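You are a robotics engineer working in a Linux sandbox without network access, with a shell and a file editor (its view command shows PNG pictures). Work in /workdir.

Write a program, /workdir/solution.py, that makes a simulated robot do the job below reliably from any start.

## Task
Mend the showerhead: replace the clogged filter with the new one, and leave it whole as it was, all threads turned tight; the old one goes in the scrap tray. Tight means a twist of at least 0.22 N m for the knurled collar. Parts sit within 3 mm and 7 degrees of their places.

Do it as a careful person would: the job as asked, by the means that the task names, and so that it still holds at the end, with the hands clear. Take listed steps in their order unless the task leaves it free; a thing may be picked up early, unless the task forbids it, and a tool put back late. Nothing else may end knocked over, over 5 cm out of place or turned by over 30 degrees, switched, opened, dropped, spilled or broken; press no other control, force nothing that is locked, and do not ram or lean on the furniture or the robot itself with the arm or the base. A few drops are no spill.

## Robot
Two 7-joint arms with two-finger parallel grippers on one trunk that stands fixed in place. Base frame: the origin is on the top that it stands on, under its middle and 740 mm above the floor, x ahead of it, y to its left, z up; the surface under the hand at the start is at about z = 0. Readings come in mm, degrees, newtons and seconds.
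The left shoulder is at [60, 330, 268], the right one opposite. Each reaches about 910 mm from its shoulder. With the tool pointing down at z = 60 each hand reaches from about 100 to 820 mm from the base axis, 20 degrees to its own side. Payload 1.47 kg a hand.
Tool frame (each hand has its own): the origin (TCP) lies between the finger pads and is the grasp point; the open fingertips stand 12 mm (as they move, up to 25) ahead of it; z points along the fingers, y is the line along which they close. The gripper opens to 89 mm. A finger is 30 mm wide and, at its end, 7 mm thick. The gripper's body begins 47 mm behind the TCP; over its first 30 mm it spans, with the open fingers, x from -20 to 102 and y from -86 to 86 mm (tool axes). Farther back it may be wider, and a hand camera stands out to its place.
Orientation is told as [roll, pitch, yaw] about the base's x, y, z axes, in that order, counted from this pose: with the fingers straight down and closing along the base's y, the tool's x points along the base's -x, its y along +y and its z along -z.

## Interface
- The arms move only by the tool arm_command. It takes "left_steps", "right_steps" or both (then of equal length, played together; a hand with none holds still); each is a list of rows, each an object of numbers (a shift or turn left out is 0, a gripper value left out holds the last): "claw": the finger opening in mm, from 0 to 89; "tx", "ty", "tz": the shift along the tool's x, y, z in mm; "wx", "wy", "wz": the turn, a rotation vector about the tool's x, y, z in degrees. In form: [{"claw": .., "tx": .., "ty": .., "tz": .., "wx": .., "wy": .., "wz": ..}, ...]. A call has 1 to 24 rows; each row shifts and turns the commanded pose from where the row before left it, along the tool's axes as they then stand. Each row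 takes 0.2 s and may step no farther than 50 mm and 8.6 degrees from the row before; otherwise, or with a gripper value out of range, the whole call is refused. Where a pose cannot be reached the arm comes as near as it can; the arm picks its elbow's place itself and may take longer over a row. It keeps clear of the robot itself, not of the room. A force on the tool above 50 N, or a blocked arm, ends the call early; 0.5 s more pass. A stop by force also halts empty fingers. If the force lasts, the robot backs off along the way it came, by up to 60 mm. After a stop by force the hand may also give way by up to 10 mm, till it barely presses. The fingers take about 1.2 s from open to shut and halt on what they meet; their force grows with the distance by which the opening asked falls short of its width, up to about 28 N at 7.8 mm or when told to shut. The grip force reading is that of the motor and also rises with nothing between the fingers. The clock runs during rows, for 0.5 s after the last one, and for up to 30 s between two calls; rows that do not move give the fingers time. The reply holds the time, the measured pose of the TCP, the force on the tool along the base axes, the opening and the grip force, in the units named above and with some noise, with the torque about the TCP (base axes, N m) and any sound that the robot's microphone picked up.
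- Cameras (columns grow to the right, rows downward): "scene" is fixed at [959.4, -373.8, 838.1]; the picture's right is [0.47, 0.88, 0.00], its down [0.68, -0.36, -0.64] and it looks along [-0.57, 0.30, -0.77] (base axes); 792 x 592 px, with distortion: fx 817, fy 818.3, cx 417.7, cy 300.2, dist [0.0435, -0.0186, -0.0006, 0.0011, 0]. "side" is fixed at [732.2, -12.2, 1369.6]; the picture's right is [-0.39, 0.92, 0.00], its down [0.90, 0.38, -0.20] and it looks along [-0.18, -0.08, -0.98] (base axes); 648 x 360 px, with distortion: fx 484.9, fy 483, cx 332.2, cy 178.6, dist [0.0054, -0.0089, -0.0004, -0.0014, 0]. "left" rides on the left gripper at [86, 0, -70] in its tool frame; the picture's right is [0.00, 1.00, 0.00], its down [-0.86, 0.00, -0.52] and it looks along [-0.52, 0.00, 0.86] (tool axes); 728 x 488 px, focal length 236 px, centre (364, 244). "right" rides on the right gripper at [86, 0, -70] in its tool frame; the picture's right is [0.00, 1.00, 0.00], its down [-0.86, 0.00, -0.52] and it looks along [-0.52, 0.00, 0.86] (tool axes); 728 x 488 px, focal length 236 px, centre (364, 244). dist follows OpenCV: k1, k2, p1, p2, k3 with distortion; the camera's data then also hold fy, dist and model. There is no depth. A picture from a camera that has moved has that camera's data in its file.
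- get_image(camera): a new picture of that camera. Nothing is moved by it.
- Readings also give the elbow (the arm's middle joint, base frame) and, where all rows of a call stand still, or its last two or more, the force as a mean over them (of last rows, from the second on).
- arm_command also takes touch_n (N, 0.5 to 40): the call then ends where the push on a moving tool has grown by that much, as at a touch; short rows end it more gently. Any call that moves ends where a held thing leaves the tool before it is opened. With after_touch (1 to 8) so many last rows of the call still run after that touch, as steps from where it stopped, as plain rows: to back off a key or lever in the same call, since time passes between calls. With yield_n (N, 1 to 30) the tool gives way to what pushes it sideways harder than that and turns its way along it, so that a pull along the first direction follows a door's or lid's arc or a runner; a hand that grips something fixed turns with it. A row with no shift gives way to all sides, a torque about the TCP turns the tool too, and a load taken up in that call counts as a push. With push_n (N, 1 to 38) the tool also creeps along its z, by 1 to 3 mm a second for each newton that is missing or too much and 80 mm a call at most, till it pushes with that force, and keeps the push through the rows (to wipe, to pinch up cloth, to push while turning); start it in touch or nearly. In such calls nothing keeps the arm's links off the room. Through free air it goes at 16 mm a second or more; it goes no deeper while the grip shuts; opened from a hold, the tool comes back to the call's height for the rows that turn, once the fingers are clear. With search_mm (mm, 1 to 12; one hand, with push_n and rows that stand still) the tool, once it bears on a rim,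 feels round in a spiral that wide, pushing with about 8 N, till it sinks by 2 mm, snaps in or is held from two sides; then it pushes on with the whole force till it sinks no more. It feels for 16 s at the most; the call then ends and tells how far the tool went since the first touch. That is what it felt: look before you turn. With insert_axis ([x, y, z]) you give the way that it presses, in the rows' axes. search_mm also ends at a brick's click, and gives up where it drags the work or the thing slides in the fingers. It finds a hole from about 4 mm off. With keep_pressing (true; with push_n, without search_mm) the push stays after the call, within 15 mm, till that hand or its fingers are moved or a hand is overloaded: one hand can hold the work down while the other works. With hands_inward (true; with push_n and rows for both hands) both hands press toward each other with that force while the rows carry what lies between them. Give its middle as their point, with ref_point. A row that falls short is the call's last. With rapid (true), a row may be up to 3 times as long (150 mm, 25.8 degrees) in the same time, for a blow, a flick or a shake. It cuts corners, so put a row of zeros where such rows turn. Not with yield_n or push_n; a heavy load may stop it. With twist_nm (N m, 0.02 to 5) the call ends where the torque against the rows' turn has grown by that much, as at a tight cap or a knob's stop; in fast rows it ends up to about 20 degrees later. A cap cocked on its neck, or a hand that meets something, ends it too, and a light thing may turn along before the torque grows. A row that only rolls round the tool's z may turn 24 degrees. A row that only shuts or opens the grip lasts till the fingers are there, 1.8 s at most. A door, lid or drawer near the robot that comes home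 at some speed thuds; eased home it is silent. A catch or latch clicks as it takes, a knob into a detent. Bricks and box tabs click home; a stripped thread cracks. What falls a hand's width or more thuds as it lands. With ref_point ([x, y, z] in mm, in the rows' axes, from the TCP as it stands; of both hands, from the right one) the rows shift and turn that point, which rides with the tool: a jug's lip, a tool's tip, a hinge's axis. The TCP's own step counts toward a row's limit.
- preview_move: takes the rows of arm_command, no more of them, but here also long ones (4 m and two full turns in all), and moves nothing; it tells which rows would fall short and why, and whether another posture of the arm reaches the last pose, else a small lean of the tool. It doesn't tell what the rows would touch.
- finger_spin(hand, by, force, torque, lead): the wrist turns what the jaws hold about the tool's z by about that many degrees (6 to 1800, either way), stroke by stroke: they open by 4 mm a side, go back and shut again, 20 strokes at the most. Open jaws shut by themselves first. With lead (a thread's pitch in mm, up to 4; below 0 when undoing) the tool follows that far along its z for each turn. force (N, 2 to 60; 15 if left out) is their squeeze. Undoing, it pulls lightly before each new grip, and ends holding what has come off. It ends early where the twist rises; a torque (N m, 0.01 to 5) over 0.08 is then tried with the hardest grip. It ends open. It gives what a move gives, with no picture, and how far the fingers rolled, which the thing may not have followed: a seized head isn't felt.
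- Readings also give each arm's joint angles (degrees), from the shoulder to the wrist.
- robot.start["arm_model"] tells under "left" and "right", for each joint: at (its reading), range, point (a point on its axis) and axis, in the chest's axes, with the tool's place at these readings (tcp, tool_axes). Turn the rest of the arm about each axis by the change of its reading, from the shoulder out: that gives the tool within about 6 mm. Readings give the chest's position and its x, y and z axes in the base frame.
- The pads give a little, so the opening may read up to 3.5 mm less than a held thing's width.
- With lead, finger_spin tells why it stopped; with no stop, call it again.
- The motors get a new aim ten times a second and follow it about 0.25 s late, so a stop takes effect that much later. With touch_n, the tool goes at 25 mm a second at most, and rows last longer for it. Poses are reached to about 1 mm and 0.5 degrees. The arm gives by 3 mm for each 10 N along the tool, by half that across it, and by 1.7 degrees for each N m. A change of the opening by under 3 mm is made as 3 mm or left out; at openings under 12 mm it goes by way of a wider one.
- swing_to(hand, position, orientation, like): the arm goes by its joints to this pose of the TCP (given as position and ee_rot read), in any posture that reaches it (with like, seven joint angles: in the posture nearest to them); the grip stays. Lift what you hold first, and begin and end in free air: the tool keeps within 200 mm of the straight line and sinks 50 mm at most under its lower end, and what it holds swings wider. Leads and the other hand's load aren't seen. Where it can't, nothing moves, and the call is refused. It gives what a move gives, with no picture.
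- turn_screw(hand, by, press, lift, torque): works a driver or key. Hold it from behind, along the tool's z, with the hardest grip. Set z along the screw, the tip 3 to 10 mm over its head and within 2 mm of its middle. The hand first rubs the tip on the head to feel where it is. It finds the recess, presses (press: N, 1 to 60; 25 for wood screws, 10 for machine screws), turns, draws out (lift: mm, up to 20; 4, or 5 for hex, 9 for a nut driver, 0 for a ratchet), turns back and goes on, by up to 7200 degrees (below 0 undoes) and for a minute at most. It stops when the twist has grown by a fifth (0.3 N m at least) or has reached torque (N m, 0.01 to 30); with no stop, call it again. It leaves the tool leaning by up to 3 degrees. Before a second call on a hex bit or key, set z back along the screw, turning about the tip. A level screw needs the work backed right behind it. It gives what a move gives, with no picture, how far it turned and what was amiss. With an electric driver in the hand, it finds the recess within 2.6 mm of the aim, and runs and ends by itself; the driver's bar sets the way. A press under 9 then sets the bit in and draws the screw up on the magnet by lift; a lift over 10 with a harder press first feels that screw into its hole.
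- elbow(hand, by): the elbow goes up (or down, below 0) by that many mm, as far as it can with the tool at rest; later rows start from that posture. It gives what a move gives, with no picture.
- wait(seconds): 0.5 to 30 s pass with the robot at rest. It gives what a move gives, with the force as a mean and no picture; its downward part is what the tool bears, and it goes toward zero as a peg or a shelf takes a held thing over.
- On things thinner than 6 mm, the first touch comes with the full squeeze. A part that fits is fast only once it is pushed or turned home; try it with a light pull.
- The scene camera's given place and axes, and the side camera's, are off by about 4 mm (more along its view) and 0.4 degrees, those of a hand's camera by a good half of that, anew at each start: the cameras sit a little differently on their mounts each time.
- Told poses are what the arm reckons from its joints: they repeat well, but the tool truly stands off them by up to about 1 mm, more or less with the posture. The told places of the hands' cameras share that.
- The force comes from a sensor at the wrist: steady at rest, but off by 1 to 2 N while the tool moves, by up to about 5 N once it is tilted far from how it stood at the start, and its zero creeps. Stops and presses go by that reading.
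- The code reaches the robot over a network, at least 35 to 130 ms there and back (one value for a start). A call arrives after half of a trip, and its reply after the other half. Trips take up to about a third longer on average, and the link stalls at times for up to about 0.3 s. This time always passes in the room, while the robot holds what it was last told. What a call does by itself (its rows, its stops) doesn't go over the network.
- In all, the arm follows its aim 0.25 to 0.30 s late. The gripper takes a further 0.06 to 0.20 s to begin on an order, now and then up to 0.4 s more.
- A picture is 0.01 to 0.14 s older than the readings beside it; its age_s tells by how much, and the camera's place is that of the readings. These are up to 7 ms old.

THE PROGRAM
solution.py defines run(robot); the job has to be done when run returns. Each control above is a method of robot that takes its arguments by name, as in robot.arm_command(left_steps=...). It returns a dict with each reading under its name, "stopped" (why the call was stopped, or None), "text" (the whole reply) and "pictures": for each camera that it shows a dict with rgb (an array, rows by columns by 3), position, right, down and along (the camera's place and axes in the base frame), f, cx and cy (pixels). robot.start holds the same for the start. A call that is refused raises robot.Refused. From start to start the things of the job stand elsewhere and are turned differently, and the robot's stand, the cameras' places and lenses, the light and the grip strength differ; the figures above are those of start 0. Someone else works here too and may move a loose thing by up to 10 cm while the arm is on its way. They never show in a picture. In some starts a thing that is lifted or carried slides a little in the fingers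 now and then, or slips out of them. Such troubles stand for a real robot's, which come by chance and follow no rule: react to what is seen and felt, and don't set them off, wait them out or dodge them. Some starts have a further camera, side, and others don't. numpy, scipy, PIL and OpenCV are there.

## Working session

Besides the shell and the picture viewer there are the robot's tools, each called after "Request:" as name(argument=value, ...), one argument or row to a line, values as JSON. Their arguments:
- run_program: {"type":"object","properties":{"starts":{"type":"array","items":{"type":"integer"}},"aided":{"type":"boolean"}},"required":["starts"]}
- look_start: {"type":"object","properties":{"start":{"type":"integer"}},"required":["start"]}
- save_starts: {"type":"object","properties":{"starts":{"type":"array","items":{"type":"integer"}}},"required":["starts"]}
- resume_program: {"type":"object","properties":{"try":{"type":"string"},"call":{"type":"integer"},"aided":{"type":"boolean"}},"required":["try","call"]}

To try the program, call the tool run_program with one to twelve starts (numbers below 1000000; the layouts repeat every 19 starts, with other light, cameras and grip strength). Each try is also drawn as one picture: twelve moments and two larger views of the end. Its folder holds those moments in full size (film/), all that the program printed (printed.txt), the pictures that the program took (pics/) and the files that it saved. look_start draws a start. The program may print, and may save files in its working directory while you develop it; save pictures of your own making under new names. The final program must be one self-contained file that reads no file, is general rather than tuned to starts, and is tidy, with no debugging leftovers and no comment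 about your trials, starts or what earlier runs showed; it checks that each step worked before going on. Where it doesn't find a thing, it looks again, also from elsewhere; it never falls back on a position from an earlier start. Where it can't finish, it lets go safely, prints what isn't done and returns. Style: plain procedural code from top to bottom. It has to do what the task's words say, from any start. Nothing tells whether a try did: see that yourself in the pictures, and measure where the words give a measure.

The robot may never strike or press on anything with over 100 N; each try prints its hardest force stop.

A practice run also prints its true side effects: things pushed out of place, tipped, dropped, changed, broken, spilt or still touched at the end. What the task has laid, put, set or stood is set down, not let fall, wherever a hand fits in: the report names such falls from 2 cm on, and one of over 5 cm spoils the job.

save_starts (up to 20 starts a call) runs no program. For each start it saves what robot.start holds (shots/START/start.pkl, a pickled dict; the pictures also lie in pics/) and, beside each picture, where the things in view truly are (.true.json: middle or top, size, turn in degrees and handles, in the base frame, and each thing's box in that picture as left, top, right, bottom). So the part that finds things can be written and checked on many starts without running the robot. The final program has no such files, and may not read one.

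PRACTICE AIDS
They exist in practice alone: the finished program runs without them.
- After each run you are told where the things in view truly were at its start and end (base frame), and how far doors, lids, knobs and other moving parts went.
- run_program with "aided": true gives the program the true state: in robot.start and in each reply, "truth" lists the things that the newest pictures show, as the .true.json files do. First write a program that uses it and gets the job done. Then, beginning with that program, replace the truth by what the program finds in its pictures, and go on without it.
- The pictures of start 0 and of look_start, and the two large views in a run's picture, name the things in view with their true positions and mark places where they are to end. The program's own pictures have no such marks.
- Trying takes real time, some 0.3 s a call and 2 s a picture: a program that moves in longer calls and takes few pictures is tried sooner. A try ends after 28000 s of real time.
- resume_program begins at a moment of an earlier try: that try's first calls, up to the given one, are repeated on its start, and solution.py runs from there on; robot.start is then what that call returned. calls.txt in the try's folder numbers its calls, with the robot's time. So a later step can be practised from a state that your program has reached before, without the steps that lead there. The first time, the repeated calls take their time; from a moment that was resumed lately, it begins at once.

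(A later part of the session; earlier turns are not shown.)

```bash
cd /workdir; cat tmp/src/50_find.py
```

```text
# ---------------------------------------------------------------- finding things

def look_around(subject=None):
    views = [look(camera, subject) for camera in job.cameras]
    map_table(views)
    return views


def somewhere(near, reach):
    """A point of the table, picked by chance."""
    places = spread(near * [1, 1, 0], reach, reach / 5)
    return places[np.argmax((map_at(job.inside, places) > 60) + job.dice.random(len(places)))]


def survey(start):
    """Finds the showerhead, the tray and the leaflet, from as many places as it takes."""
    first = [make_view(camera, picture) for camera, picture in start["pictures"].items()]
    map_table(first)
    job.head, job.leaflet = find_head(first), find_leaflet(first)
    map_obstacles()
    for attempt in range(6):
        for hand, shoulder in SHOULDER.items():
            look_toward(hand, somewhere(shoulder * [6, 0.5, 0], 350) if attempt else shoulder * [2, 0.3, 0])
        views = first + look_around()
        job.head, job.tray, job.leaflet = find_head(views), find_tray(views), find_leaflet(views)
        map_obstacles()
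        if job.head is not None and job.tray is not None:
            for name in ("collar", "face", "disc", "old filter"):
                job.parts[name].centre = seat_of(name)
            return
    raise GiveUp(f"the {'showerhead' if job.head is None else 'scrap tray'} was not found")


def seat_of(name):
    return job.head + (job.collar_height if name == "collar" else SHAPES[name].seat) * UP


def floor_at(point):
    """What a part at this point would lie on: (its name, its height)."""
    along, across = in_axes_of(job.tray, point)
    if abs(along) < 63 and abs(across) < 48:
        return "tray", TRAY_FLOOR
    return "table", PLATE_TOP * (np.linalg.norm((point - job.head)[:2]) < 58)


def tilted(tilts, count):
    return [np.cos(np.radians(t)) * UP + np.sin(np.radians(t)) * h for t in tilts for h in ring(1, 0, count)]


def resting_poses(name, point, reach, step, axes=None):
    """Guesses (centres, axis) for a part on the floor near a point: standing, upside down or lying."""
    axes = axes or [UP] + [-UP] * (name == "face") + tilted([90], 16)
    floor = point * [1, 1, 0] + floor_at(point)[1] * UP
    return [(spread(floor + support(name, axis) * UP, reach, step), axis) for axis in axes]


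def sight(name, hand, reach):
    """Measures a part in a close picture, as at rest or else as lying crooked. Raises Trouble if it does not show."""
    part, view = job.parts[name], close_look(hand, name)
    if part.where == "head":
        guesses = [(spread(seat_of(name), 3, 0.75), UP)]
        places = np.vstack([spread(seat_of(name) + z * UP, 9, 3) for z in np.arange(0, 135 - SHAPES[name].seat, 4)])
        crooked = [(places, axis) for axis in [UP] + tilted([15, 30], 8)]
    elif reach > 8:
        guesses = resting_poses(name, part.centre, reach, 2)
        crooked = resting_poses(name, part.centre, reach, 3, tilted([18, 40, 70, 110] + [160] * (name == "face"), 10))
    else:
        guesses, crooked = [(spread(part.centre, reach, 1), part.axis)], []
    score, centre, axis = best_fit(view, name, guesses, (3, 3, 0.4, 1, 1, 6))
    if crooked and score < (0.8 if part.where == "head" else 0.6):
        other = best_fit(view, name, crooked + guesses, (4, 4, 4, 8, 8, 8))
        if other[0] > score + 0.1:
            score, centre, axis = other
    if score < 0.28:
        part.where, part.misses = "lost", part.misses + [part.centre]
        raise Trouble(f"the {name} is not where it was expected")
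    part.centre, part.axis = centre, axis if name == "face" or "filter" in name or axis[2] > 0 else -axis
    if part.where != "head":
        part.where = floor_at(centre)[0]


def likely_places(view, name, near, count):
    """The places of the table where this picture shows most of a part's colour, those near a point first."""
    shape = SHAPES[name]
    cue = cv2.GaussianBlur(top_view([view], shape.colour, 0.6 * shape.height, (250, 0), 950)[1], (0, 0), 10 / CELL)
    cue *= (job.inside > 0) & (stand_heights() < 60)
    if near is not None:
        cue /= 1 + (np.linalg.norm(job.cells - near[:2], axis=-1) / 350) ** 2
    peaks = (cue >= grown(cue, 28)) & (cue > 0.03)
    return [np.r_[place, 0] for place in job.cells[peaks][np.argsort(-cue[peaks])[:count]]]


def spot_part(name, views):
    """The place where the pictures together show a part best: (score, centre, axis)."""
    part, found = job.parts[name], [(0, None, None)]
    for view in views:
        for place in likely_places(view, name, part.centre, 5):
            guesses = resting_poses(name, place, 21, 3)
            scores = [part_scores(view, name, centres, axis, 6) for centres, axis in guesses]
            best = np.argmax([s.max() for s in scores])
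            centre, axis = guesses[best][0][scores[best].argmax()], guesses[best][1]
            if scores[best].max() > 0.2:
                misses = sum(np.linalg.norm(centre - miss) < 20 for miss in part.misses)
                each = [part_scores(other, name, spread(centre, 12, 2), axis).max() for other in views
                        if in_sight(other, spread(centre, 10, 10))[1].mean() > 0.7]
                found.append((sum(each) / (len(each) + 0.5) * 0.7 ** misses, centre, axis))
    return max(found, key=lambda item: item[0])


def search(name):
    """Looks for a part that is not where it was, from new places each time, until it shows."""
    part = job.parts[name]
    if part.centre is not None and np.linalg.norm((part.centre - job.head)[:2]) < 45:
        travel(job.hand, poses_at(job.head + 175 * UP, 0, job.yaws.mean())[0])
        part.where = "head"
        try:
            return sight(name, job.hand, 0)
        except Trouble:
            pass
    near = job.head if part.centre is None else part.centre
    for attempt in range(8):
        if attempt:
            for hand in SHOULDER:
                look_toward(hand, somewhere(near, 60 * attempt))
        score, centre, axis = spot_part(name, look_around(name))
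        if score > (0.3 if attempt < 3 else 0.22):
            part.where, part.centre, part.axis = floor_at(centre)[0], centre, axis
            return map_obstacles()
    raise GiveUp(f"the {name} was not found")


def check_grip(name, view):
    """Measures how a part sits in the fingers, where it may have slid or turned. False if it does not show there."""
    part = job.parts[name]
    centre, axis, across = view.tcp + view.tool @ part.centre, view.tool @ part.axis, view.tool[:, 1]
    ray = unit(centre - view.eye)
    places = np.vstack([spread(centre - drop * UP, 1, 0.5, view.tool.T[:2]) for drop in np.arange(-2, 12, 0.7)])
    sunk = best_fit(view, name, [(places, axis)], (1, 2, 3, 0.1, 0.1, 0.1), view.tool, centre)
    places = centre + np.outer(np.arange(-16, 16.1, 0.8), np.cross(ray, across))
    places = np.vstack([places + depth * ray for depth in range(-15, 16, 3)])
    axes = Rotation.from_rotvec(np.outer(np.arange(-48, 49, 4), across), degrees=True).apply(axis)
    turned = best_fit(view, name, [(places, a) for a in axes], (3, 2, 3, 0.1, 5, 0.1), view.tool, centre)
    score, centre, axis = turned if turned[0] > sunk[0] + 0.04 else sunk
    if score > 0.35:
        part.centre, part.axis = (centre - view.tcp) @ view.tool, unit(axis @ view.tool * [1, 0, 1])
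    return score > 0.35


def calibrate():
    """Measures the showerhead's axis from several sides, and with it where the working hand's camera truly sits."""
    hand, terms, measured, views = job.hand, [], [], []
    set_jaws(hand, 76)
    for z, yaw in [(160, job.view_yaws[0])] + [(120, yaw) for yaw in np.linspace(*job.view_yaws, 4)]:
        pose = poses_at(job.head + z * UP, 0, yaw)[0]
        if not views:
            travel(hand, pose)
        elif move(hand, raised(pose, job.aim[hand][2] - z), pose, step=10, touch_n=8):
            raise Trouble("the fingers met something at the showerhead")
        views.append(close_look(hand, "face"))
        guesses = [(spread(seat_of("face"), 18, 1.5), UP)]
        score, centre, _ = best_fit(views[-1], "face", guesses, (4, 4, 4, 0.1, 0.1, 0.1))
        if score < 0.35:
            raise Trouble("the spray face does not show from close by")
        terms.append(np.c_[np.eye(3)[:, :2], -views[-1].tool])
        measured.append(centre - SHAPES["face"].seat * UP)
        job.head = centre * [1, 1, 0]
    x, y, *error = np.linalg.lstsq(np.vstack(terms[1:]), np.concatenate(measured[1:]), rcond=None)[0]
    job.head, job.mount[hand] = np.array([x, y, 0]), (job.mount[hand][0] + error, job.mount[hand][1])
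    for name, part in job.parts.items():
        if part.where == "head":
            part.centre = seat_of(name)
    rise(hand)
    map_table(views)
    map_obstacles()
```

```bash
cd /workdir; cat tmp/src/60_carry.py
```

```text
# ---------------------------------------------------------------- picking up and putting down

def opening_for(name):
    return SHAPES[name].width + 19


def way_down_costs(hand, poses, name, where):
    """What speaks against going straight down to each pose with the jaws open for a part."""
    width = opening_for(name)
    above = raised(poses, np.maximum(clear_height(poses) - lowest_finger(poses, width), 75))
    costs = np.maximum(pose_costs(hand, poses, width, (name, where)), pose_costs(hand, above, width))
    for pose in job.unreached[hand]:
        alike = np.exp(-(wrapped(poses[:, 5] - pose[5]) / 60) ** 2 - ((poses[:, 4] - pose[4]) / 15) ** 2)
        costs += (np.linalg.norm((poses - pose)[:, :2], axis=1) < 60) * (5 + 15 * alike)
    whim = job.doubt * (1 + np.cos(np.radians(poses[:, 5] + 7 * poses[:, 4] + 97 * job.doubt)))
    return costs + abs(poses[:, 4]) / 6 + whim


def grasp_poses(name, pitches, yaws):
    """Poses in which the jaws take a part across its axis; a part that leans or lies decides the yaw."""
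    part, shape = job.parts[name], SHAPES[name]
    if abs(part.axis[2]) < 0.97:
        yaws = yaws + wrapped(2 * (bearing(part.axis) - yaws)) / 2
    poses = poses_at(part.centre, pitches, yaws)
    standing = abs(part.axis[2]) > 0.7
    corner = -15 * np.clip(poses[:, 4] / 45, -1, 1) * standing
    anchor = np.c_[corner, 0 * corner, 0 * corner + fingertip(shape.width) - (0 if standing else 9)]
    poses[:, :3] -= (tool_axes(poses) @ anchor[..., None])[..., 0]
    lowest, floor = lowest_finger(poses, shape.width), part.centre[2] - support(name, part.axis)
    poses[:, 2] += np.maximum(part.centre[2] + shape.grip if standing else lowest, floor + 1) - lowest
    return poses


def setting_poses(name, centre, axis, floors, pitch, yaws):
    """Poses in which a part, held at (centre, axis) in the tool's axes, just reaches points of a floor."""
    poses = poses_at(np.repeat(floors, len(yaws), axis=0), pitch, np.tile(yaws, len(floors)))
    axes = tool_axes(poses)
    poses[:, :3] += support(name, axes[0] @ axis) * UP - axes @ centre
    return poses


def upright_pitch(axis):
    """The pitch at which a part whose axis lies so in the tool's axes stands upright."""
    return np.degrees(np.arctan2(axis[0], -axis[2]))


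def free_spots(name, next_hand):
    """Free places on the mat near the showerhead that a hand reaches well, and what speaks against each."""
    taken = (height_map(3, (name,)) > 0) | (job.inside < 40) | (grown(job.mat.astype(np.uint8), 8) == 0)
    places = spread(job.head, 360, 24)
    room = CELL * map_at(cv2.distanceTransform(1 - taken.astype(np.uint8), cv2.DIST_L2, 5), places)
    away = np.linalg.norm(places - job.head, axis=1)
    reach = np.linalg.norm((places - SHOULDER[next_hand])[:, :2], axis=1)
    costs = away / 50 + np.clip(75 - room, 0, None) / 6 + np.clip(abs(reach - 460) - 180, 0, None) / 5
    costs[(room < 45) | (away < 115)] = BLOCKED
    for spoiled in job.spoiled:
        costs[np.linalg.norm((places - spoiled)[:, :2], axis=1) < 70] = BLOCKED
    best = np.argsort(costs)[:30]
    return places[best], costs[best]


def choose_setting(name, hand, centre, axis, goal, yaw):
    """Where and how best to put down a held part: at its goal or, to take it anew, on the table. (cost, where, pose)"""
    upright, yaws = upright_pitch(axis), yaw + np.arange(-180, 180, 20)
    options = []
    if goal == "head" and hand == job.hand and abs(upright) < 32:
        options.append((0, "head", upright, [seat_of(name) - SHAPES[name].height / 2 * UP], [0]))
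    if goal == "tray":
        floors = job.tray * [1, 1, 0] + TRAY_FLOOR * UP + np.outer([0, -20, 20], heading(job.tray[2]))
        options += [(min(abs(pitch - upright) / 3, 12), "tray", pitch, floors, [0, 3, 3])
                    for pitch in (upright, 0, -20, -40, 20, 40) if -50 < pitch < 68]
    for tilt, penalty in ((0, 0), (90, 40), (-90, 40), (180, 80)):
        if -50 < wrapped(upright + tilt) < 68:
            options.append((penalty + 40 * (goal != "table"), "table", wrapped(upright + tilt), None, None))
    best = (BLOCKED, None, None)
    for penalty, where, pitch, floors, floor_costs in sorted(options, key=lambda option: option[0]):
        if penalty >= best[0]:
            break
        if where == "table":
            floors, floor_costs = free_spots(name, OTHER[hand] if goal == "tray" else job.hand)
        poses = setting_poses(name, centre, axis, floors, pitch, yaws)
        poses[:, 2] += np.maximum(floors[0][2] + 0.5 - lowest_finger(poses, SHAPES[name].width), 0)
        costs = way_down_costs(hand, poses, name, where)
        costs += penalty + np.repeat(floor_costs, len(yaws)) + abs(poses[:, 5] - yaw) / 40
        if costs.min() < best[0]:
            best = costs.min(), where, poses[costs.argmin()]
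    return best


def choose_grasp(name, goal, hands):
    """The grasp from which a part best gets on toward its goal: (cost, hand, pose)."""
    part, options = job.parts[name], []
    for hand in hands:
        for pitch in (0, 15, -15, 30, -30, 45, -40, 58):
            poses = grasp_poses(name, pitch, part.yaw + np.arange(-180, 180, 15))
            costs = way_down_costs(hand, poses, name, part.where) + 2 * (hand != job.hand)
            costs += abs(wrapped(poses[:, 5] - part.yaw)) / 40
            sides = np.sign(np.round(heading(poses[:, 5]) @ part.axis / 0.4))
            for side in np.unique(sides):
                i = np.argmin(costs + BLOCKED * (sides != side))
                options.append((costs[i], hand, poses[i]))
    best = (BLOCKED, None, None)
    for cost, hand, pose in sorted(options, key=lambda option: option[0]):
        if cost >= best[0]:
            break
        axes = tool_axes(pose)
        cost += choose_setting(name, hand, (part.centre - pose[:3]) @ axes, part.axis @ axes, goal, pose[5])[0]
        if cost < best[0]:
            best = cost, hand, pose
    return best


def pick(name, goal):
    """Takes a part: looks at it from above, goes down around it, looks again, shuts the jaws and lifts it."""
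    part, opening = job.parts[name], opening_for(name)
    _, hand, pose = choose_grasp(name, goal, [job.hand] if part.where == "head" else SHOULDER)
    if hand is None:
        map_table([look(camera) for camera in job.cameras])
        map_obstacles()
        raise Trouble(f"there is no room to take the {name}")
    set_jaws(hand, opening)
    travel(hand, raised(pose, max(clear_height(pose) - lowest_finger(pose, opening), 40)), pose)
    centre, axis = part.centre, part.axis
    sight(name, hand, 24)
    if np.linalg.norm(part.centre - centre) > 15 or angle_between(part.axis, axis) > 25:
        raise Trouble(f"the {name} lies otherwise than was thought")
    pose = grasp_poses(name, pose[4], pose[5:])[0]
    move(hand, raised(pose, job.aim[hand][2] - pose[2]))
    if move(hand, pose, step=5, touch_n=5):
        if job.aim[hand][2] > pose[2] + 3:
            raise Trouble(f"the fingers met something on the way to the {name}")
        move(hand, raised(job.aim[hand], 1))
    if part.where != "head":
        sight(name, hand, 6)
    pose = tool_pose(hand)
    centre, axis = (part.centre - pose[:3]) @ tool_axes(pose), part.axis @ tool_axes(pose)
    if np.linalg.norm((grasp_poses(name, pose[4], pose[5:])[0] - pose)[:2]) > 3.5:
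        raise Trouble(f"the {name} has moved")
    width = set_jaws(hand, 0)
    if not -4 < width - SHAPES[name].width < 7:
        set_jaws(hand, opening)
        raise Trouble(f"the jaws did not shut on the {name}")
    part.where, part.hand, part.width, part.yaw = "hand", hand, width, pose[5]
    part.centre, part.axis = centre * [1, 0, 1], unit(axis * [1, 0, 1])
    rise(hand)


def let_go(name, where):
    """Opens the jaws, looks whether the part has stayed, and takes the hand up."""
    part = job.parts[name]
    leave(name, where)
    part.yaw = job.aim[part.hand][5]
    set_jaws(part.hand, opening_for(name))
    sight(name, part.hand, 24)
    rise(part.hand)


def hover(name, pose, offsets=((0, 0),)):
    """Takes a held part to a clear height over a pose, at the first of some offsets (ahead, up) that has room."""
    part = job.parts[name]
    bottom = pose[2] + (tool_axes(pose) @ part.centre)[2] - support(name, tool_axes(pose) @ part.axis)
    above = raised(pose, clear_height(pose) - min(bottom, lowest_finger(pose, part.width)))
    poses = np.array([above + np.r_[ahead * heading(pose[5]) + up * UP, 0, 0, 0] for ahead, up in offsets])
    travel(part.hand, poses[np.argmin(pose_costs(part.hand, poses, part.width) + 3 * np.arange(len(poses)))], pose)


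def set_down(name, where, pose):
    """Lowers a held part onto the table or into the tray until it touches, if the place is as it was thought to be."""
    part = job.parts[name]
    hand, centre, axis = part.hand, part.centre, part.axis
    floor = (pose[:3] + tool_axes(pose) @ centre) * [1, 1, 0] + (where == "tray") * TRAY_FLOOR * UP
    hover(name, pose)
    view = close_look(hand, name)
    check_grip(name, view)
    if where == "tray":
        tray = find_tray([view] + [look(camera) for camera in job.cameras if camera not in SHOULDER], job.tray, 144)
        if tray is not None and np.linalg.norm((tray - job.tray)[:2]) > 12:
            job.tray = tray
            raise Trouble("the scrap tray has been moved")
    else:
        hide_things(view, None)
        pixels, seen = in_sight(view, spread(floor, 32, 4))
        if ((sample(colour_map(view, "mat"), pixels) < 0.15) & seen).mean() > 0.15:
            job.spoiled.append(floor)
            raise Trouble("something lies on the place")
    if np.linalg.norm(part.centre - centre) > 4 or angle_between(part.axis, axis) > 5:
        raise Trouble(f"the {name} has slid in the fingers")
    move(hand, raised(pose, 25), step=20)
    move(hand, raised(pose, -10), step=2.5, touch_n=4)
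    if job.aim[hand][2] > pose[2] + 12:
        job.spoiled.append(floor)
        raise Trouble(f"the {name} met something on the way down")
    let_go(name, where)


def insert(name, pose):
    """Lowers a held part into the showerhead, centred on the part below it, until it is felt to be on its seat."""
    part, hand, shape = job.parts[name], job.hand, SHAPES[name]
    below, seat = (None, *STACK)[STACK.index(name)], seat_of(name)[2]
    for shift in np.outer([0, 0, 2, -2], heading(pose[5])):
        hover(name, pose, ((45, 0), (25, 30), (0, 70)))
        if not check_grip(name, close_look(hand, name)):
            break
        if abs(upright_pitch(part.axis) - pose[4]) > 8:
            raise Trouble(f"the {name} has turned in the fingers")
        if below:
            sight(below, hand, 0)
            if not has_arrived(below, "head"):
                raise Trouble(f"the {below} does not sit in its place")
        mouth = job.parts[below].centre if below else job.head
        floors = [place * [1, 1, 0] + shift + (z - shape.height / 2) * UP
                  for place, z in ((mouth, shape.entry + 5), (job.head, seat - 4))]
        above, home = setting_poses(name, part.centre, part.axis, floors, upright_pitch(part.axis), pose[5:])
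        move(hand, raised(above, max(job.aim[hand][2] - above[2], 0)), above, step=10)
        move(hand, raised(above, -12), home, step=2, touch_n=5)
        if part_pose(name)[0][2] < seat + 2.5:
            return let_go(name, "head")
        rise(hand)
    bring(name, "table")
    raise Trouble(f"the {name} did not go in")


def has_arrived(name, goal):
    part = job.parts[name]
    if part.where == goal == "head":
        return np.linalg.norm(part.centre - seat_of(name)) < 3.5 and angle_between(part.axis, UP) < 7
    return part.where == goal


def bring(name, goal):
    """Gets a part to the "table", the "tray" or the "head", by way of the table if it must be taken anew."""
    part = job.parts[name]
    for _ in range(5):
        if part.where == "lost":
            search(name)
        if has_arrived(name, goal):
            return
        if name == "collar" and (job.collar_height < THREAD_START or has_arrived(name, "head")):
            unscrew()
        elif part.where != "hand":
            pick(name, goal)
        _, where, pose = choose_setting(name, part.hand, part.centre, part.axis, goal, part.yaw)
        if where is None:
            raise Trouble(f"there is no room to put down the {name}")
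        if where == "head":
            insert(name, pose)
        else:
            set_down(name, where, pose)
    raise Trouble(f"the {name} does not get to the {goal}")
```

```bash
cd /workdir; cat tmp/src/70_job.py; cat tmp/src/debug_tail* ; cat tmp/build.sh; cat tmp/ed.py; cat tmp/rep.py; cat tmp/log.sh
```

```text
# ---------------------------------------------------------------- the collar's thread

def turning_pose(yaw, lower=0.0):
    shape = SHAPES["collar"]
    return poses_at(job.head + (job.collar_height + shape.grip + fingertip(shape.width) - lower) * UP, 0, yaw)[0]


def choose_hand():
    """Picks the hand that works at the showerhead, and the yaws between which it has room to turn the collar."""
    yaws, options = np.arange(0, 360, 10), []
    for hand in SHOULDER:
        job.hand = hand
        poses = np.array([turning_pose(yaw) for yaw in yaws])
        above = np.maximum(*(pose_costs(hand, raised(poses, z), 76, ("head",)) for z in (27, 65)))
        costs = np.maximum(pose_costs(hand, poses, STROKE_OPENING, ("head",)), above)
        errands = sum(min(choose_grasp(name, goal, hands)[0], 80)
                      for name, goal, hands in (("old filter", "tray", [hand]), ("new filter", "head", SHOULDER)))
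        cramped = job.wall is not None and job.wall[3] - SHOULDER[hand] @ job.wall[:3] < 200
        costs += abs(wrapped(yaws - bearing(SHOULDER[hand] - job.head))) / 200 + 2 * cramped
        for stroke, penalty in ((120, 0), (90, 4), (60, 10), (40, 20)):
            for i, yaw in enumerate(yaws):
                window = np.roll(costs, -i)[:stroke // 10 + 1]
                options.append((window.max() + window.mean() + penalty + errands / 5, hand, yaw, stroke, above))
    cost, job.hand, yaw, stroke, above = min(options, key=lambda option: option[0])
    if cost >= BLOCKED:
        look_toward(job.hand, job.head)
        look_around()
        map_obstacles()
        raise Trouble("neither hand has room to turn the collar")
    job.yaws = np.array([yaw, yaw + stroke], float)
    job.view_yaws = [end + way * 10 * np.cumprod(above[(int(end) // 10 + way * np.arange(1, 7)) % 36] < 2.5).sum()
                     for end, way in zip(job.yaws, (-1, 1))]
    for part in job.parts.values():
        part.yaw = job.yaws.mean()


def reach_collar(yaw):
    pose = turning_pose(yaw)
    set_jaws(job.hand, STROKE_OPENING)
    travel(job.hand, raised(pose, 55), pose)
    if move(job.hand, pose, step=5, touch_n=6):
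        raise Trouble("the fingers met something on the way to the collar")


def grip_collar(yaw):
    """Opens the jaws around the collar, turns them to a yaw and shuts them. Gives the twist read while they are open."""
    move(job.hand, turning_pose(yaw), claw=STROKE_OPENING)
    rest = job.reading[job.hand + "_torque"][2]
    if abs(set_jaws(job.hand, 0) - SHAPES["collar"].width) > 4:
        raise Trouble("the jaws did not shut on the collar")
    return rest


def unscrew():
    """Undoes the collar stroke by stroke until a light pull lifts it, and keeps it in the hand."""
    (low, high), hand, collar = job.yaws, job.hand, job.parts["collar"]
    rise_per_stroke = THREAD_PITCH * (high - low) / 360
    reach_collar(low)
    for _ in range(int(2600 / (high - low))):
        grip_collar(low)
        job.collar_height = min(job.collar_height + rise_per_stroke, THREAD_START)
        move(hand, turning_pose(high))
        if job.collar_height > THREAD_START - 1 and not move(hand, turning_pose(high, -10), step=2, touch_n=5):
            shape = SHAPES["collar"]
            collar.where, collar.hand, collar.width, collar.yaw = "hand", hand, shape.width, high
            collar.centre, collar.axis = (fingertip(shape.width) + shape.grip) * UP, -UP
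            job.collar_height = THREAD_START
            return check_hold(hand)
    raise Trouble("the collar does not come off")


def screw_on():
    """Turns the collar down until the twist rises, then tightens it in small steps, reading the twist after each."""
    (low, high), hand = job.yaws, job.hand
    reach_collar(high)
    for _ in range(int(1900 / (high - low))):
        grip_collar(high)
        end = turning_pose(low, 1 + THREAD_PITCH * (high - low) / 360)
        stopped = move(hand, turning_pose(high, 1), end, twist_nm=0.28)
        descent = THREAD_PITCH * wrapped(high - job.aim[hand][5]) / 360
        job.collar_height = max(job.collar_height - descent, SHAPES["collar"].seat)
        job.parts["collar"].centre = seat_of("collar")
        if stopped:
            break
    rest, twists = grip_collar(high), [0, 0]
    for yaw in np.arange(high - 3, low, -3):
        move(hand, turning_pose(yaw))
        twists.append(abs(job.reading[hand + "_torque"][2] - rest))
        if min(twists[-2:]) > TIGHT:
            break
    set_jaws(hand, STROKE_OPENING)
    rise(hand)
    return sorted(twists)[-2]


def collar_is_down():
    """Whether the collar has made all the turns of its thread, or else is seen where it sat at first."""
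    seat = SHAPES["collar"].seat
    places = job.head + np.outer(np.arange(seat - 3, THREAD_START + 3, 0.5), UP)
    score, centre, _ = best_fit(close_look(job.hand, "collar"), "collar", [(places, UP)], (0.5, 0.5, 3, 1, 1, 1))
    return job.collar_height < seat + 1 or score > 0.35 and centre[2] < seat + 2


def put_together():
    """Puts the parts in from the bottom up, and tightens the collar. Those above a part that is amiss go aside first."""
    for i, name in enumerate(STACK):
        if not has_arrived(name, "head"):
            for upper in STACK[:i:-1]:
                if job.parts[upper].where in ("hand", "head"):
                    bring(upper, "table")
            bring(name, "head")
    twist = screw_on()
    if twist < 0.3 or not collar_is_down():
        unscrew()
        raise Trouble("the collar did not get tight on its seat")
    print(f"The collar is tightened with {twist:.2f} N m.")


# ---------------------------------------------------------------- the job

def begin(robot, start):
    vars(job).clear()
    job.robot, job.reading, job.dice, job.doubt = robot, dict(start), np.random.default_rng(0), 0
    job.head = job.tray = job.leaflet = job.wall = None
    job.collar_height = SHAPES["collar"].seat
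    job.parts = {name: SimpleNamespace(where="head", centre=None, axis=UP, yaw=0, misses=[]) for name in SHAPES}
    job.parts["new filter"].where = "lost"
    job.cells, job.mat, job.spoiled = cell_centres(), np.zeros((CELLS, CELLS), bool), []
    job.cameras, job.aim, job.mount, job.unreached = list(start["pictures"]), {}, {}, {"left": [], "right": []}
    for hand in SHOULDER:
        pose, picture = tool_pose(hand), start["pictures"][hand]
        axes = np.array([picture["right"], picture["down"], picture["along"]])
        job.mount[hand] = (picture["position"] - pose[:3]) @ tool_axes(pose), axes @ tool_axes(pose)
        job.aim[hand] = pose


def get_clear():
    """Opens empty jaws that are shut on something, and takes both hands up from the parts."""
    for hand in SHOULDER:
        if not held_by(hand) and job.reading[hand + "_finger_force"] > 8 and job.reading[hand + "_width"] > 4:
            set_jaws(hand, min(job.reading[hand + "_width"] + 12, 89))
        if job.head is not None:
            rise(hand)


def persist(tries, step, *arguments):
    """Does a step, and after any trouble gets clear and does it again, each time less bound to its first choices."""
    for attempt in range(tries):
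        job.doubt = attempt / 2
        try:
            if attempt:
                get_clear()
            return step(*arguments)
        except Trouble as trouble:
            print(f"Trouble: {trouble}.")
            reason = trouble
    raise GiveUp(reason)


def withdraw():
    """Sets down what a hand still holds, and takes both hands high up."""
    for hand in SHOULDER:
        name = held_by(hand)
        try:
            if name:
                persist(3, bring, name, "table")
        except GiveUp:
            if held_by(hand):
                leave(name, "lost")
                move(hand, raised(job.aim[hand], -job.aim[hand][2]), step=5, touch_n=4)
                set_jaws(hand, opening_for(name))
    persist(3, get_clear)
    for hand in SHOULDER:
        if job.aim[hand][2] < 280:
            look_toward(hand, job.head)


def run(robot):
    begin(robot, robot.start)
    steps = [("finding the showerhead and the tray", 1, survey, robot.start),
             ("finding the new filter", 3, search, "new filter"),
             ("choosing a hand", 4, choose_hand),
             ("measuring the showerhead", 3, calibrate),
             ("taking the collar off", 15, bring, "collar", "table"),
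             ("taking the spray face off", 15, bring, "face", "table"),
             ("taking the diffuser disc off", 15, bring, "disc", "table"),
             ("putting the clogged filter in the scrap tray", 15, bring, "old filter", "tray"),
             ("putting the showerhead together with the new filter", 40, put_together)]
    try:
        while steps:
            persist(*steps[0][1:])
            steps.pop(0)
    except GiveUp as reason:
        print(f"Stopped, as {reason}. Not done: {'; '.join(step[0] for step in steps)}.")
    try:
        withdraw()
    except (Trouble, GiveUp) as reason:
        print(f"The hands are not clear: {reason}.")
    if not steps:
        print("The new filter is in, the showerhead is whole and tight, and the clogged filter is in the scrap tray.")
#!/bin/bash
cd /workdir
cat tmp/src/[0-9]*.py > solution.py
for f in "$@"; do cat tmp/$f.py >> solution.py; done
python3 -m py_compile solution.py && python3 -m pyflakes solution.py 2>/dev/null | head; wc -l solution.py
H,P,S,M,F,C,J=['/workdir/tmp/src/'+n+'.py' for n in ('10_head','20_plan','30_see','40_move','50_find','60_carry','70_job')]
DBG='/workdir/tmp/debug_tail.py'
def sub(f,a,b):
    s=open(f).read(); assert s.count(a)>=1,(f,a); assert s.count(a)==1,('many',f,a); open(f,'w').write(s.replace(a,b))
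def func(f,name,text):
    s=open(f).read(); i=s.index('def '+name+'('); j=s.find('\n\n\n',i); j=len(s.rstrip('\n')) if j<0 else j
    open(f,'w').write(s[:i]+text.strip('\n')+s[j:])
exec(open('/workdir/tmp/dev.py').read())
import copy
NAMES = {"collar": "knurled collar", "face": "spray face", "disc": "diffuser disc", "old filter": "clogged filter", "new filter": "new filter"}
def cases(run):
    cs = pickle.load(open(f'runs/{run}/cases.pkl','rb'))
    pics = sorted(f for f in glob.glob(f'runs/{run}/pics/*.png') if not os.path.basename(f).startswith('000'))
    pics.sort(key=lambda f:int(os.path.basename(f).split('_')[0]))
    for c in cs: c['file'] = pics[c['pic']-1]; c['run']=run
    return cs
_d0 = geo.load(0)
def restore(c):
    begin(None,_d0)
    vars(job).update(copy.deepcopy(c['state']))
    p = geo.pic(c['file'][:-4])
    return make_view(c['hand'], p, c['subject'])
def true_of(c, name=None):
    for t in c['truth']:
        if t['name']==NAMES[name or c['subject']]: return t
#!/bin/bash
# short view of runs: troubles, extras, steps
for d in "$@"; do echo "#### $d"; grep -E "Trouble|extra|preview|Stopped|Traceback|Error|END|hand |head \[.*(tray|error)|tight|not clear|spot" /workdir/runs/$d/printed.txt | grep -v "in hand" | cut -c1-190; donecat: 'tmp/src/debug_tail*': No such file or directory
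```

```bash
cd /workdir; cat tmp/debug_tail.py; cat tmp/dev.py; sed -n 60,130p runs/024_start10/printed.txt | cut -c1-220
```

```text
# ================================================================ development logging only
import time as _time
_NAMES = {"collar": "knurled collar", "face": "spray face", "disc": "diffuser disc", "old filter": "clogged filter", "new filter": "new filter"}
_D = SimpleNamespace(truth=[], pics=0, calls=0, score=0, t=0)
def _true(name):
    for t in _D.truth:
        if t["name"] == _NAMES[name]: return t
def _tt(name):
    t = _true(name)
    return "" if t is None else f"TRUE {t['centre']} tilt {t['tilt']} yaw {t['yaw']}"
def _f(v, n=1): return np.round(np.asarray(v, float), n).tolist()
class _Robot:
    def __init__(self, robot): self._r = robot; self.start = robot.start; self.Refused = robot.Refused
    def __getattr__(self, name):
        def call(**k):
            r = getattr(self._r, name)(**k); _D.calls += 1; _D.t = r.get("t", _D.t)
            if name == "get_image": _D.pics += 1; _D.truth = r.get("truth", [])
            if name == "preview_move" and "every row" not in r["text"]: print("      preview:", r["text"][:300].replace("\n", " "))
            ex = {k: v for k, v in r.items() if not k.startswith(("left_", "right_", "chest", "text", "truth", "pictures", "stopped", "t")) and "allow" not in k}
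            if ex and name not in ("preview_move", "elbow") and "as much as was asked" not in str(ex): print("      extra:", name, str(ex)[:300])
            return r
        return call
def _wrap(fn, before=None, after=None):
    old = globals()[fn]
    def new(*a, **k):
        if before: before(*a, **k)
        r = old(*a, **k)
        if after: after(r, *a, **k)
        return r
    new.__name__ = fn; globals()[fn] = new
def _tag(): return f"[c{_D.calls} p{_D.pics} t{_D.t:.0f}]"
def _bf(r, *a, **k): _D.scores = getattr(_D, "scores", []) + [round(float(r[0]), 2)]
_wrap("best_fit", after=_bf)
def _sc():
    s, _D.scores = getattr(_D, "scores", []), []
    return s
def _s0(*a, **k): _sc()
def _sight(r, name, hand, reach):
    p = job.parts[name]; print("   sight", _tag(), name, hand, _sc(), p.where, _f(p.centre), _f(p.axis, 2), _tt(name))
_wrap("sight", _s0, _sight)
def _cg0(name, view): _sc(); _D.prev = job.parts[name].centre.copy(), job.parts[name].axis.copy()
def _cg(r, name, view):
    p = job.parts[name]; print("   grip ", _tag(), name, _sc(), "in hand", _f(p.centre), round(upright_pitch(p.axis), 1), "change", _f(p.centre - _D.prev[0]), "->", _f(part_pose(name)[0]), _tt(name))
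_wrap("check_grip", _cg0, _cg)
_wrap("persist", lambda n, step, *a: print("==", _tag(), step.__name__, [x for x in a if isinstance(x, str)], "cpu", round(_time.process_time())))
_wrap("travel", after=lambda r, hand, goal, then=None: print("   travel", _tag(), hand, _f(goal, 0), "off", _f(tool_pose(hand) - job.aim[hand]), "j", _f(job.reading[hand + "_joint angles"], 0), "elb", round(np.linalg.norm(job.reading[hand + "_elbow"] - arm_model(hand, job.aim[hand][None])[0][0, 0, :3]))))
_wrap("make_way", after=lambda r, hand, path: print("   make_way", hand, _f(job.aim[hand], 0), "j", _f(job.reading[hand + "_joint angles"], 0), "elb", job.reading[hand + "_elbow"]))
_wrap("choose_hand", after=lambda r: print("   hand", job.hand, job.yaws, _f(job.view_yaws)))
_wrap("survey", after=lambda r, s: print("   head", _f(job.head), "tray", _f(job.tray), "leaflet", None if job.leaflet is None else _f(job.leaflet), job.cameras))
_wrap("calibrate", _s0, lambda r: print("   head", _f(job.head), "error", _f(job.mount[job.hand][0], 2), _sc(), _tt("face")))
_wrap("spot_part", after=lambda r, name, v: print("   spot", _tag(), name, round(float(r[0]), 2), r[1] is not None and (_f(r[1]), _f(r[2], 2))))
def _mv(r, hand, *c, **k):
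    if k.get("touch_n") or (k.get("twist_nm") and r):
        n = held_by(hand)
        print("      move", _tag(), r, _f(tool_pose(hand)), "goal", _f(c[-1]), "F", job.reading[hand + "_wrist_force"], "T", job.reading[hand + "_torque"], "w", job.reading[hand + "_width"], _f(part_pose(n)[0]) if n else "")
_wrap("move", after=_mv)
import pickle as _pickle, copy as _copy
_D.cases = []
def _case(r, hand, subject):
    state = {k: _copy.deepcopy(getattr(job, k, None)) for k in ("parts", "head", "tray", "leaflet", "mount", "aim", "collar_height", "hand")}
    state["reading"] = {k: v for k, v in job.reading.items() if k.startswith(("left_", "right_"))}
    _D.cases.append(dict(pic=_D.pics, hand=hand, subject=subject, state=state, truth=_D.truth))
_wrap("close_look", after=_case)
_wrap("collar_is_down", _s0, lambda r: print("   down", r, _sc(), job.collar_height, _D.last[1].round(1), _tt("collar"), _tt("face")))
_wrap("best_fit", after=lambda r, *a, **k: setattr(_D, "last", r))
_wrap("grip_collar", after=lambda r, yaw: print("      stroke", _tag(), _f(tool_pose(job.hand)), "aim", _f(job.aim[job.hand][:3]), "F", job.reading[job.hand + "_wrist_force"], "w", job.reading[job.hand + "_width"]) if getattr(_D, "strokes", 0) else 0)
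_run = run
def run(robot):
    try:
        _run(_Robot(robot))
    finally:
        _pickle.dump(_D.cases, open("cases.pkl", "wb"))
    print(("." * 99 + "\n") * 0 + "END", _tag(), "cpu", round(_time.process_time()))
import sys,os,glob,json,pickle,time,re
sys.path.insert(0,'/workdir/tmp')
exec(''.join(open(f).read() for f in sorted(glob.glob('/workdir/tmp/src/[0-9]*.py'))))
import geo
def truth_of(s):
    T={}
    for f in glob.glob(f'shots/{s}/pics/*.true.json'):
        for x in json.load(open(f))['things']: T[x['name']]=x
    return T
def draw(im,view,name,centre,axis,col=(0,0,255),sc=1):
    p,_,_=outline(name,centre,axis,view.eye,1.5)
    uv,ok=in_sight(view,centre+p)
    for (u,v),o in zip((uv+.5)*sc-.5,ok):
        if o and 0<=v<im.shape[0]-1 and 0<=u<im.shape[1]-1: im[int(round(v)),int(round(u))]=col
def crop(view,name,centre,axis,txt='',half=60,sc=3):
    im=cv2.resize(np.clip(view.rgb[:,:,::-1]*1.2,0,255).astype(np.uint8),None,fx=sc,fy=sc,interpolation=cv2.INTER_CUBIC)
    draw(im,view,name,centre,axis,sc=sc)
    u,v=(project(view,centre)[0]*sc).astype(int); h=half*sc
    im=cv2.copyMakeBorder(im,h,h,h,h,0); u=min(max(u,0),im.shape[1]-2*h); v=min(max(v,0),im.shape[0]-2*h)
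    im=im[v:v+2*h,u:u+2*h].copy(); cv2.putText(im,txt,(3,12),0,.42,(0,255,255),1); return im
def sheet(ims,cols,out):
    while len(ims)%cols: ims.append(np.zeros_like(ims[0]))
    cv2.imwrite(out,np.vstack([np.hstack(ims[i:i+cols]) for i in range(0,len(ims),cols)]))
   travel [c169 p30 t320] right [256.0, -98.0, 97.0, 0.0, 0.0, -140.0] off [-0.0, -0.4, -0.1, -0.1, -0.1, 0.2] j [28.0, -21.0, 24.0, 160.0, 13.0, 40.0, -1.0] elb 42
   sight [c171 p31 t321] disc right [0.95] table [256.3, -98.5, 4.5] [-0.0, -0.0, 1.0] TRUE [256.0, -99.0, 5.0] tilt 0 yaw -2.0
      move [c173 p31 t326] False [256.2, -98.6, 24.9, 0.3, -0.1, -140.2] goal [256.3, -98.5, 25.3, 0.0, 0.0, -139.9] F [-0.1, -0.1, 0.3] T [0.02, -0.02, 0.0] w 53.6 
   sight [c175 p32 t328] disc right [0.93] table [256.1, -98.7, 4.5] [0.0, 0.0, 1.0] TRUE [256.0, -99.0, 5.0] tilt 0 yaw -2.0
   travel [c179 p32 t335] right [365.0, -104.0, 153.0, 0.0, 0.0, -140.0] off [-0.0, 0.1, -0.1, 0.1, 0.0, 0.1] j [19.0, -12.0, 17.0, 142.0, 4.0, 49.0, -7.0] elb 18
   grip  [c181 p33 t336] disc [0.88, 0.87] in hand [-0.2, 0.0, 20.5] 0.1 change [-0.1, 0.0, -0.1] -> [365.5, -103.8, 132.6] TRUE [365.0, -104.0, 132.0] tilt 0 yaw -2.0
   sight [c183 p34 t339] new filter right [0.74, 0.76] head [400.3, -74.4, 73.9] [0.0, -0.0, 1.0] TRUE [400.0, -74.0, 74.0] tilt 0 yaw -49.0
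      move [c185 p34 t345] True [400.3, -74.5, 121.9, 0.2, 0.1, -140.1] goal [400.0, -74.9, 118.0, 0.0, 0.1, -140.2] F [-0.3, -0.2, 1.4] T [0.02, -0.03, 0.0] w 35.1 [400.3, -74.7, 101.4]
   sight [c188 p35 t347] disc right [0.92] head [400.3, -74.4, 101.5] [0.0, 0.0, 1.0] TRUE [400.0, -75.0, 102.0] tilt 0 yaw -2.0
   travel [c192 p35 t353] right [376.0, -195.0, 95.0, 0.0, 0.0, -140.0] off [0.0, -0.3, 0.0, -0.1, 0.1, -0.2] j [14.0, -11.0, 10.0, 153.0, 3.0, 38.0, -19.0] elb 9
   sight [c194 p36 t354] face right [0.82] table [376.5, -195.5, 15.3] [0.0, -0.0, 1.0] TRUE [376.0, -196.0, 15.0] tilt 0 yaw -1.0
      move [c196 p36 t360] False [376.4, -195.0, 35.4, -0.1, 0.1, -140.1] goal [376.5, -195.5, 35.2, 0.0, 0.0, -139.9] F [-0.1, -0.1, 0.4] T [0.03, -0.01, 0.0] w 63.1 
   sight [c198 p37 t361] face right [0.75] table [376.2, -195.6, 15.3] [0.0, -0.0, 1.0] TRUE [376.0, -196.0, 15.0] tilt 0 yaw -1.0
   travel [c202 p37 t368] right [366.0, -104.0, 163.0, 0.0, 0.0, -140.0] off [-0.5, 0.1, -0.1, -0.1, 0.1, 0.0] j [19.0, -13.0, 17.0, 141.0, 5.0, 51.0, -7.0] elb 19
   grip  [c204 p38 t369] face [0.84, 0.84] in hand [-0.5, -0.0, 20.4] 0.1 change [0.0, -0.0, 0.1] -> [364.7, -103.8, 143.1] TRUE [365.0, -104.0, 143.0] tilt 0 yaw -1.0
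   sight [c206 p39 t373] disc right [0.91] head [400.3, -74.1, 101.5] [0.0, 0.0, 1.0] TRUE [400.0, -75.0, 102.0] tilt 0 yaw -2.0
      move [c208 p39 t379] False [400.5, -74.3, 114.8, -0.1, 0.2, -140.1] goal [400.3, -74.8, 112.5, 0.0, 0.1, -140.1] F [-0.9, 0.1, 4.4] T [-0.02, 0.05, -0.01] w 43.5 [400.1, -74.5, 94.4]
   sight [c211 p40 t382] face right [0.75, 0.75] head [400.0, -74.7, 96.2] [0.0, -0.0, 1.0] TRUE [400.0, -75.0, 96.0] tilt 0 yaw -3.0
   travel [c215 p40 t390] right [497.0, -171.0, 92.0, 0.0, 0.0, -80.0] off [0.2, -0.5, 0.2, -0.1, -0.2, -0.1] j [10.0, 11.0, 10.0, 128.0, -3.0, 41.0, -78.0] elb 10
Trouble: the collar is not where it was expected.
   spot [c221 p45 t391] collar 0.63 ([442.0, -209.0, 10.2], [0.0, 0.0, 1.0])
   travel [c224 p45 t403] right [442.0, -209.0, 92.0, 0.0, 0.0, -110.0] off [0.2, 0.2, 0.1, 0.1, 0.1, -0.1] j [10.0, 0.0, 8.0, 142.0, 0.0, 38.0, -52.0] elb 0
   sight [c226 p46 t404] collar right [0.62] table [439.5, -213.5, 10.2] [0.0, 0.0, 1.0] TRUE [439.0, -214.0, 10.0] tilt 0 yaw 126.0
      move [c228 p46 t410] False [439.2, -213.2, 24.0, 0.1, 0.1, -110.1] goal [439.5, -213.5, 24.2, 0.0, 0.0, -110.0] F [-0.2, 0.2, 0.3] T [-0.01, -0.04, -0.01] w 76.4 
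   sight [c230 p47 t411] collar right [0.73] table [439.4, -213.5, 10.4] [0.0, 0.0, 1.0] TRUE [439.0, -214.0, 10.0] tilt 0 yaw 126.0
Trouble: the collar slipped out of the fingers.
   spot [c240 p51 t421] collar 0.57 ([412.0, -188.0, 10.2], [0.0, 0.0, 1.0])
   travel [c243 p51 t433] right [412.0, -188.0, 92.0, 0.0, 0.0, -50.0] off [0.1, 0.2, 0.2, -0.1, -0.1, 0.0] j [17.0, -4.0, 6.0, 146.0, 0.0, 38.0, -108.0] elb 2
   sight [c245 p52 t434] collar right [0.63] table [412.2, -189.7, 10.2] [0.0, 0.0, 1.0] TRUE [412.0, -194.0, 10.0] tilt 180 yaw -112.0
      move [c247 p52 t439] False [412.1, -189.6, 23.9, -0.1, -0.1, -50.2] goal [412.2, -189.7, 24.2, 0.0, 0.0, -50.1] F [-0.1, 0.1, 0.5] T [0.0, -0.02, -0.01] w 76.4 
   sight [c249 p53 t440] collar right [0.63] table [412.6, -194.2, 10.4] [0.0, -0.0, 1.0] TRUE [412.0, -194.0, 10.0] tilt 180 yaw -112.0
Trouble: the collar has moved.
   travel [c253 p53 t446] right [413.0, -194.0, 92.0, 0.0, 0.0, -35.0] off [0.0, -0.2, -0.1, -0.1, -0.1, 0.1] j [16.0, -4.0, 5.0, 147.0, 0.0, 37.0, -124.0] elb 1
   sight [c255 p54 t447] collar right [0.71] table [412.5, -192.4, 10.3] [0.0, 0.0, 1.0] TRUE [412.0, -194.0, 10.0] tilt 180 yaw -112.0
      move [c257 p54 t452] False [412.9, -192.1, 24.5, -0.1, -0.1, -35.1] goal [412.5, -192.4, 24.2, 0.0, 0.0, -35.1] F [-0.1, -0.1, 0.4] T [0.03, -0.02, 0.0] w 76.4 
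   sight [c259 p55 t453] collar right [0.58] table [413.0, -194.7, 10.4] [0.0, 0.01, 1.0] TRUE [412.0, -194.0, 10.0] tilt 180 yaw -112.0
   travel [c263 p55 t460] right [435.0, -100.0, 152.0, 0.0, -0.0, -35.0] off [-0.3, 0.3, 0.0, 0.1, 0.1, 0.0] j [21.0, 0.0, 11.0, 130.0, 0.0, 50.0, -114.0] elb 1
   grip  [c265 p56 t461] collar [0.51, 0.52] in hand [-1.0, -0.2, 13.9] -0.0 change [0.6, -0.2, -0.4] -> [435.7, -100.4, 138.8] TRUE [435.0, -100.0, 138.0] tilt 180 yaw -111.0
   sight [c267 p57 t464] face right [0.73, 0.77] head [399.7, -74.4, 96.2] [-0.0, -0.0, 1.0] TRUE [400.0, -75.0, 96.0] tilt 0 yaw -3.0
      move [c269 p57 t471] True [399.0, -74.0, 109.8, 0.1, 0.2, -35.1] goal [399.2, -74.3, 94.9, 0.0, -0.0, -35.1] F [-0.6, 0.3, 1.2] T [-0.02, -0.05, -0.01] w 56.4 [399.7, -74.7, 95.9]
   travel [c272 p57 t475] right [435.0, -100.0, 152.0, 0.0, -0.0, -35.0] off [-0.2, -0.5, -0.4, 0.1, 0.1, 0.0] j [20.0, 0.0, 11.0, 130.0, 0.0, 50.0, -114.0] elb 1
   grip  [c274 p58 t476] collar [0.53, 0.53] in hand [-0.9, -0.2, 13.8] -0.0 change [0.1, -0.0, -0.1] -> [435.8, -101.3, 138.0] TRUE [436.0, -101.0, 137.0] tilt 180 yaw -111.0
   sight [c276 p59 t479] face right [0.75, 0.75] head [399.3, -74.4, 96.2] [-0.0, -0.0, 1.0] TRUE [400.0, -75.0, 96.0] tilt 0 yaw -3.0
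      move [c278 p59 t487] True [399.3, -74.3, 109.5, 0.1, -0.2, -35.1] goal [399.3, -74.4, 94.8, 0.0, -0.0, -35.1] F [-0.2, -0.4, 1.0] T [0.02, 0.02, 0.0] w 56.4 [400.0, -74.9, 95.7]
   travel [c281 p59 t491] right [435.0, -100.0, 152.0, 0.0, -0.0, -35.0] off [0.2, -0.2, 0.1, 0.1, -0.2, 0.0] j [20.0, -0.0, 11.0, 130.0, -0.0, 50.0, -113.0] elb 1
   grip  [c283 p60 t492] collar [0.52, 0.52] in hand [-1.0, -0.1, 13.9] -0.0 change [-0.2, 0.0, 0.1] -> [436.5, -100.9, 138.5] TRUE [436.0, -101.0, 138.0] tilt 180 yaw -111.0
   sight [c285 p61 t494] face right [0.78, 0.79] head [399.5, -74.1, 96.2] [-0.0, -0.0, 1.0] TRUE [400.0, -74.0, 96.0] tilt 0 yaw -2.0
      move [c287 p61 t502] True [400.9, -75.3, 109.6, 0.1, -0.2, -35.1] goal [400.8, -75.5, 94.9, 0.0, -0.0, -35.1] F [-0.3, -0.3, 1.1] T [0.0, -0.01, 0.0] w 56.4 [401.7, -76.0, 95.7]
   travel [c290 p61 t506] right [435.0, -100.0, 152.0, 0.0, -0.0, -35.0] off [0.4, 0.0, -0.3, -0.1, -0.1, 0.0] j [20.0, 0.0, 11.0, 130.0, -0.0, 50.0, -113.0] elb 1
   grip  [c292 p62 t507] collar [0.5, 0.52] in hand [-1.7, -0.3, 19.4] -0.0 change [-0.6, -0.2, 5.5] -> [437.3, -101.1, 132.6] TRUE [437.0, -100.0, 133.0] tilt 178 yaw -110.0
   sight [c294 p63 t510] face right [0.72, 0.77] head [401.1, -75.3, 96.2] [-0.0, -0.0, 1.0] TRUE [401.0, -76.0, 96.0] tilt 0 yaw -2.0
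      move [c296 p63 t515] True [398.4, -73.0, 141.6, -0.1, -0.2, -35.1] goal [397.1, -72.7, 100.3, 0.0, -0.0, -35.1] F [-0.2, 0.2, 0.9] T [0.01, -0.02, -0.01] w 56.0 [399.6, -74.3, 122.2]
   travel [c299 p63 t520] right [278.0, -98.0, 105.0, 0.0, -0.0, -15.0] off [-0.2, -0.1, -0.3, 0.0, 0.1, -0.1] j [31.0, -18.0, 16.0, 157.0, 8.0, 40.0, -124.0] elb 25
   grip  [c301 p64 t520] collar [0.56, 0.58] in hand [-1.9, -0.2, 19.9] -0.0 change [-0.3, 0.1, 0.5] -> [280.2, -99.0, 84.5] TRUE [279.0, -99.0, 85.0] tilt 178 yaw -90.0
      move [c303 p64 t526] True [278.5, -97.9, 30.4, 0.0, 0.0, -15.2] goal [278.4, -98.3, 19.6, 0.0, -0.0, -15.1] F [-0.3, -0.1, 1.0] T [0.01, -0.03, -0.01] w 56.0 [280.3, -98.6, 10.5]
   sight [c306 p65 t529] collar right [0.57, 0.61] table [279.7, -98.6, 10.3] [-0.0, 0.0, 1.0] TRUE [279.0, -98.0, 10.0] tilt 180 yaw -90.0
Trouble: the collar did not go in.
   travel [c310 p65 t537] right [280.0, -99.0, 92.0, 0.0, 0.0, -15.0] off [-0.1, 0.3, -0.4, 0.0, 0.0, -0.1] j [31.0, -15.0, 16.0, 158.0, 7.0, 37.0, -124.0] elb 22
   sight [c312 p66 t538] collar right [0.68] table [279.6, -98.6, 10.2] [-0.0, 0.0, 1.0] TRUE [279.0, -98.0, 10.0] tilt 180 yaw -90.0
      move [c314 p66 t543] False [279.4, -98.5, 24.5, 0.0, 0.0, -15.2] goal [279.6, -98.6, 24.2, 0.0, 0.0, -15.1] F [0.0, 0.0, 0.5] T [0.02, 0.0, 0.0] w 76.4 
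   sight [c316 p67 t544] collar right [0.62] table [279.5, -98.7, 10.3] [-0.0, -0.0, 1.0] TRUE [279.0, -98.0, 10.0] tilt 180 yaw -90.0
   travel [c320 p67 t552] right [443.0, -87.0, 152.0, 0.0, 0.0, -15.0] off [0.1, -0.0, -0.2, 0.0, -0.0, 0.0] j [25.0, 2.0, 8.0, 127.0, -0.0, 50.0, -132.0] elb 2
   grip  [c322 p68 t554] collar [0.52, 0.53] in hand [-0.1, -0.0, 14.0] 0.0 change [0.2, -0.0, -0.3] -> [442.9, -86.9, 138.3] TRUE [442.0, -87.0, 138.0] tilt 180 yaw -90.0
   sight [c324 p69 t556] face right [0.73, 0.76] head [401.1, -75.3, 96.2] [0.0, -0.0, 1.0] TRUE [401.0, -75.0, 96.0] tilt 0 yaw -2.0
      move [c326 p69 t564] True [400.8, -75.0, 110.0, 0.1, 0.0, -15.2] goal [399.9, -75.0, 95.0, 0.0, 0.0, -15.2] F [0.1, -0.1, 1.0] T [0.05, -0.01, -0.01] w 56.0 [400.9, -75.0, 96.0]
   travel [c329 p69 t568] right [443.0, -87.0, 152.0, 0.0, 0.0, -15.0] off [0.2, -0.1, -0.4, 0.0, -0.0, 0.0] j [24.0, 3.0, 8.0, 127.0, -0.0, 50.0, -132.0] elb 2
   grip  [c331 p70 t569] collar [0.51, 0.52] in hand [-0.1, -0.2, 14.0] 0.1 change [0.0, -0.2, -0.0] -> [443.3, -87.0, 137.6] TRUE [443.0, -87.0, 137.0] tilt 180 yaw -90.0
   sight [c333 p71 t572] face right [0.75, 0.76] head [399.4, -74.5, 96.2] [0.0, -0.0, 1.0] TRUE [400.0, -75.0, 96.0] tilt 0 yaw -2.0
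      move [c335 p71 t579] True [399.5, -74.3, 109.6, 0.0, 0.0, -15.2] goal [399.9, -74.9, 94.9, 0.0, 0.1, -15.2] F [-0.1, 0.0, 1.4] T [0.0, 0.0, -0.01] w 56.0 [399.5, -74.5, 95.6]
   travel [c338 p71 t583] right [443.0, -87.0, 152.0, 0.0, 0.0, -15.0] off [-0.1, -0.1, -0.1, 0.0, -0.0, 0.0] j [24.0, 2.0, 8.0, 127.0, -0.0, 50.0, -132.0] elb 2
   grip  [c340 p72 t584] collar [0.52, 0.52] in hand [-0.0, -0.0, 13.9] 0.1 change [0.1, 0.2, -0.1] -> [443.3, -86.9, 138.3] TRUE [443.0, -87.0, 137.0] tilt 180 yaw -90.0
```

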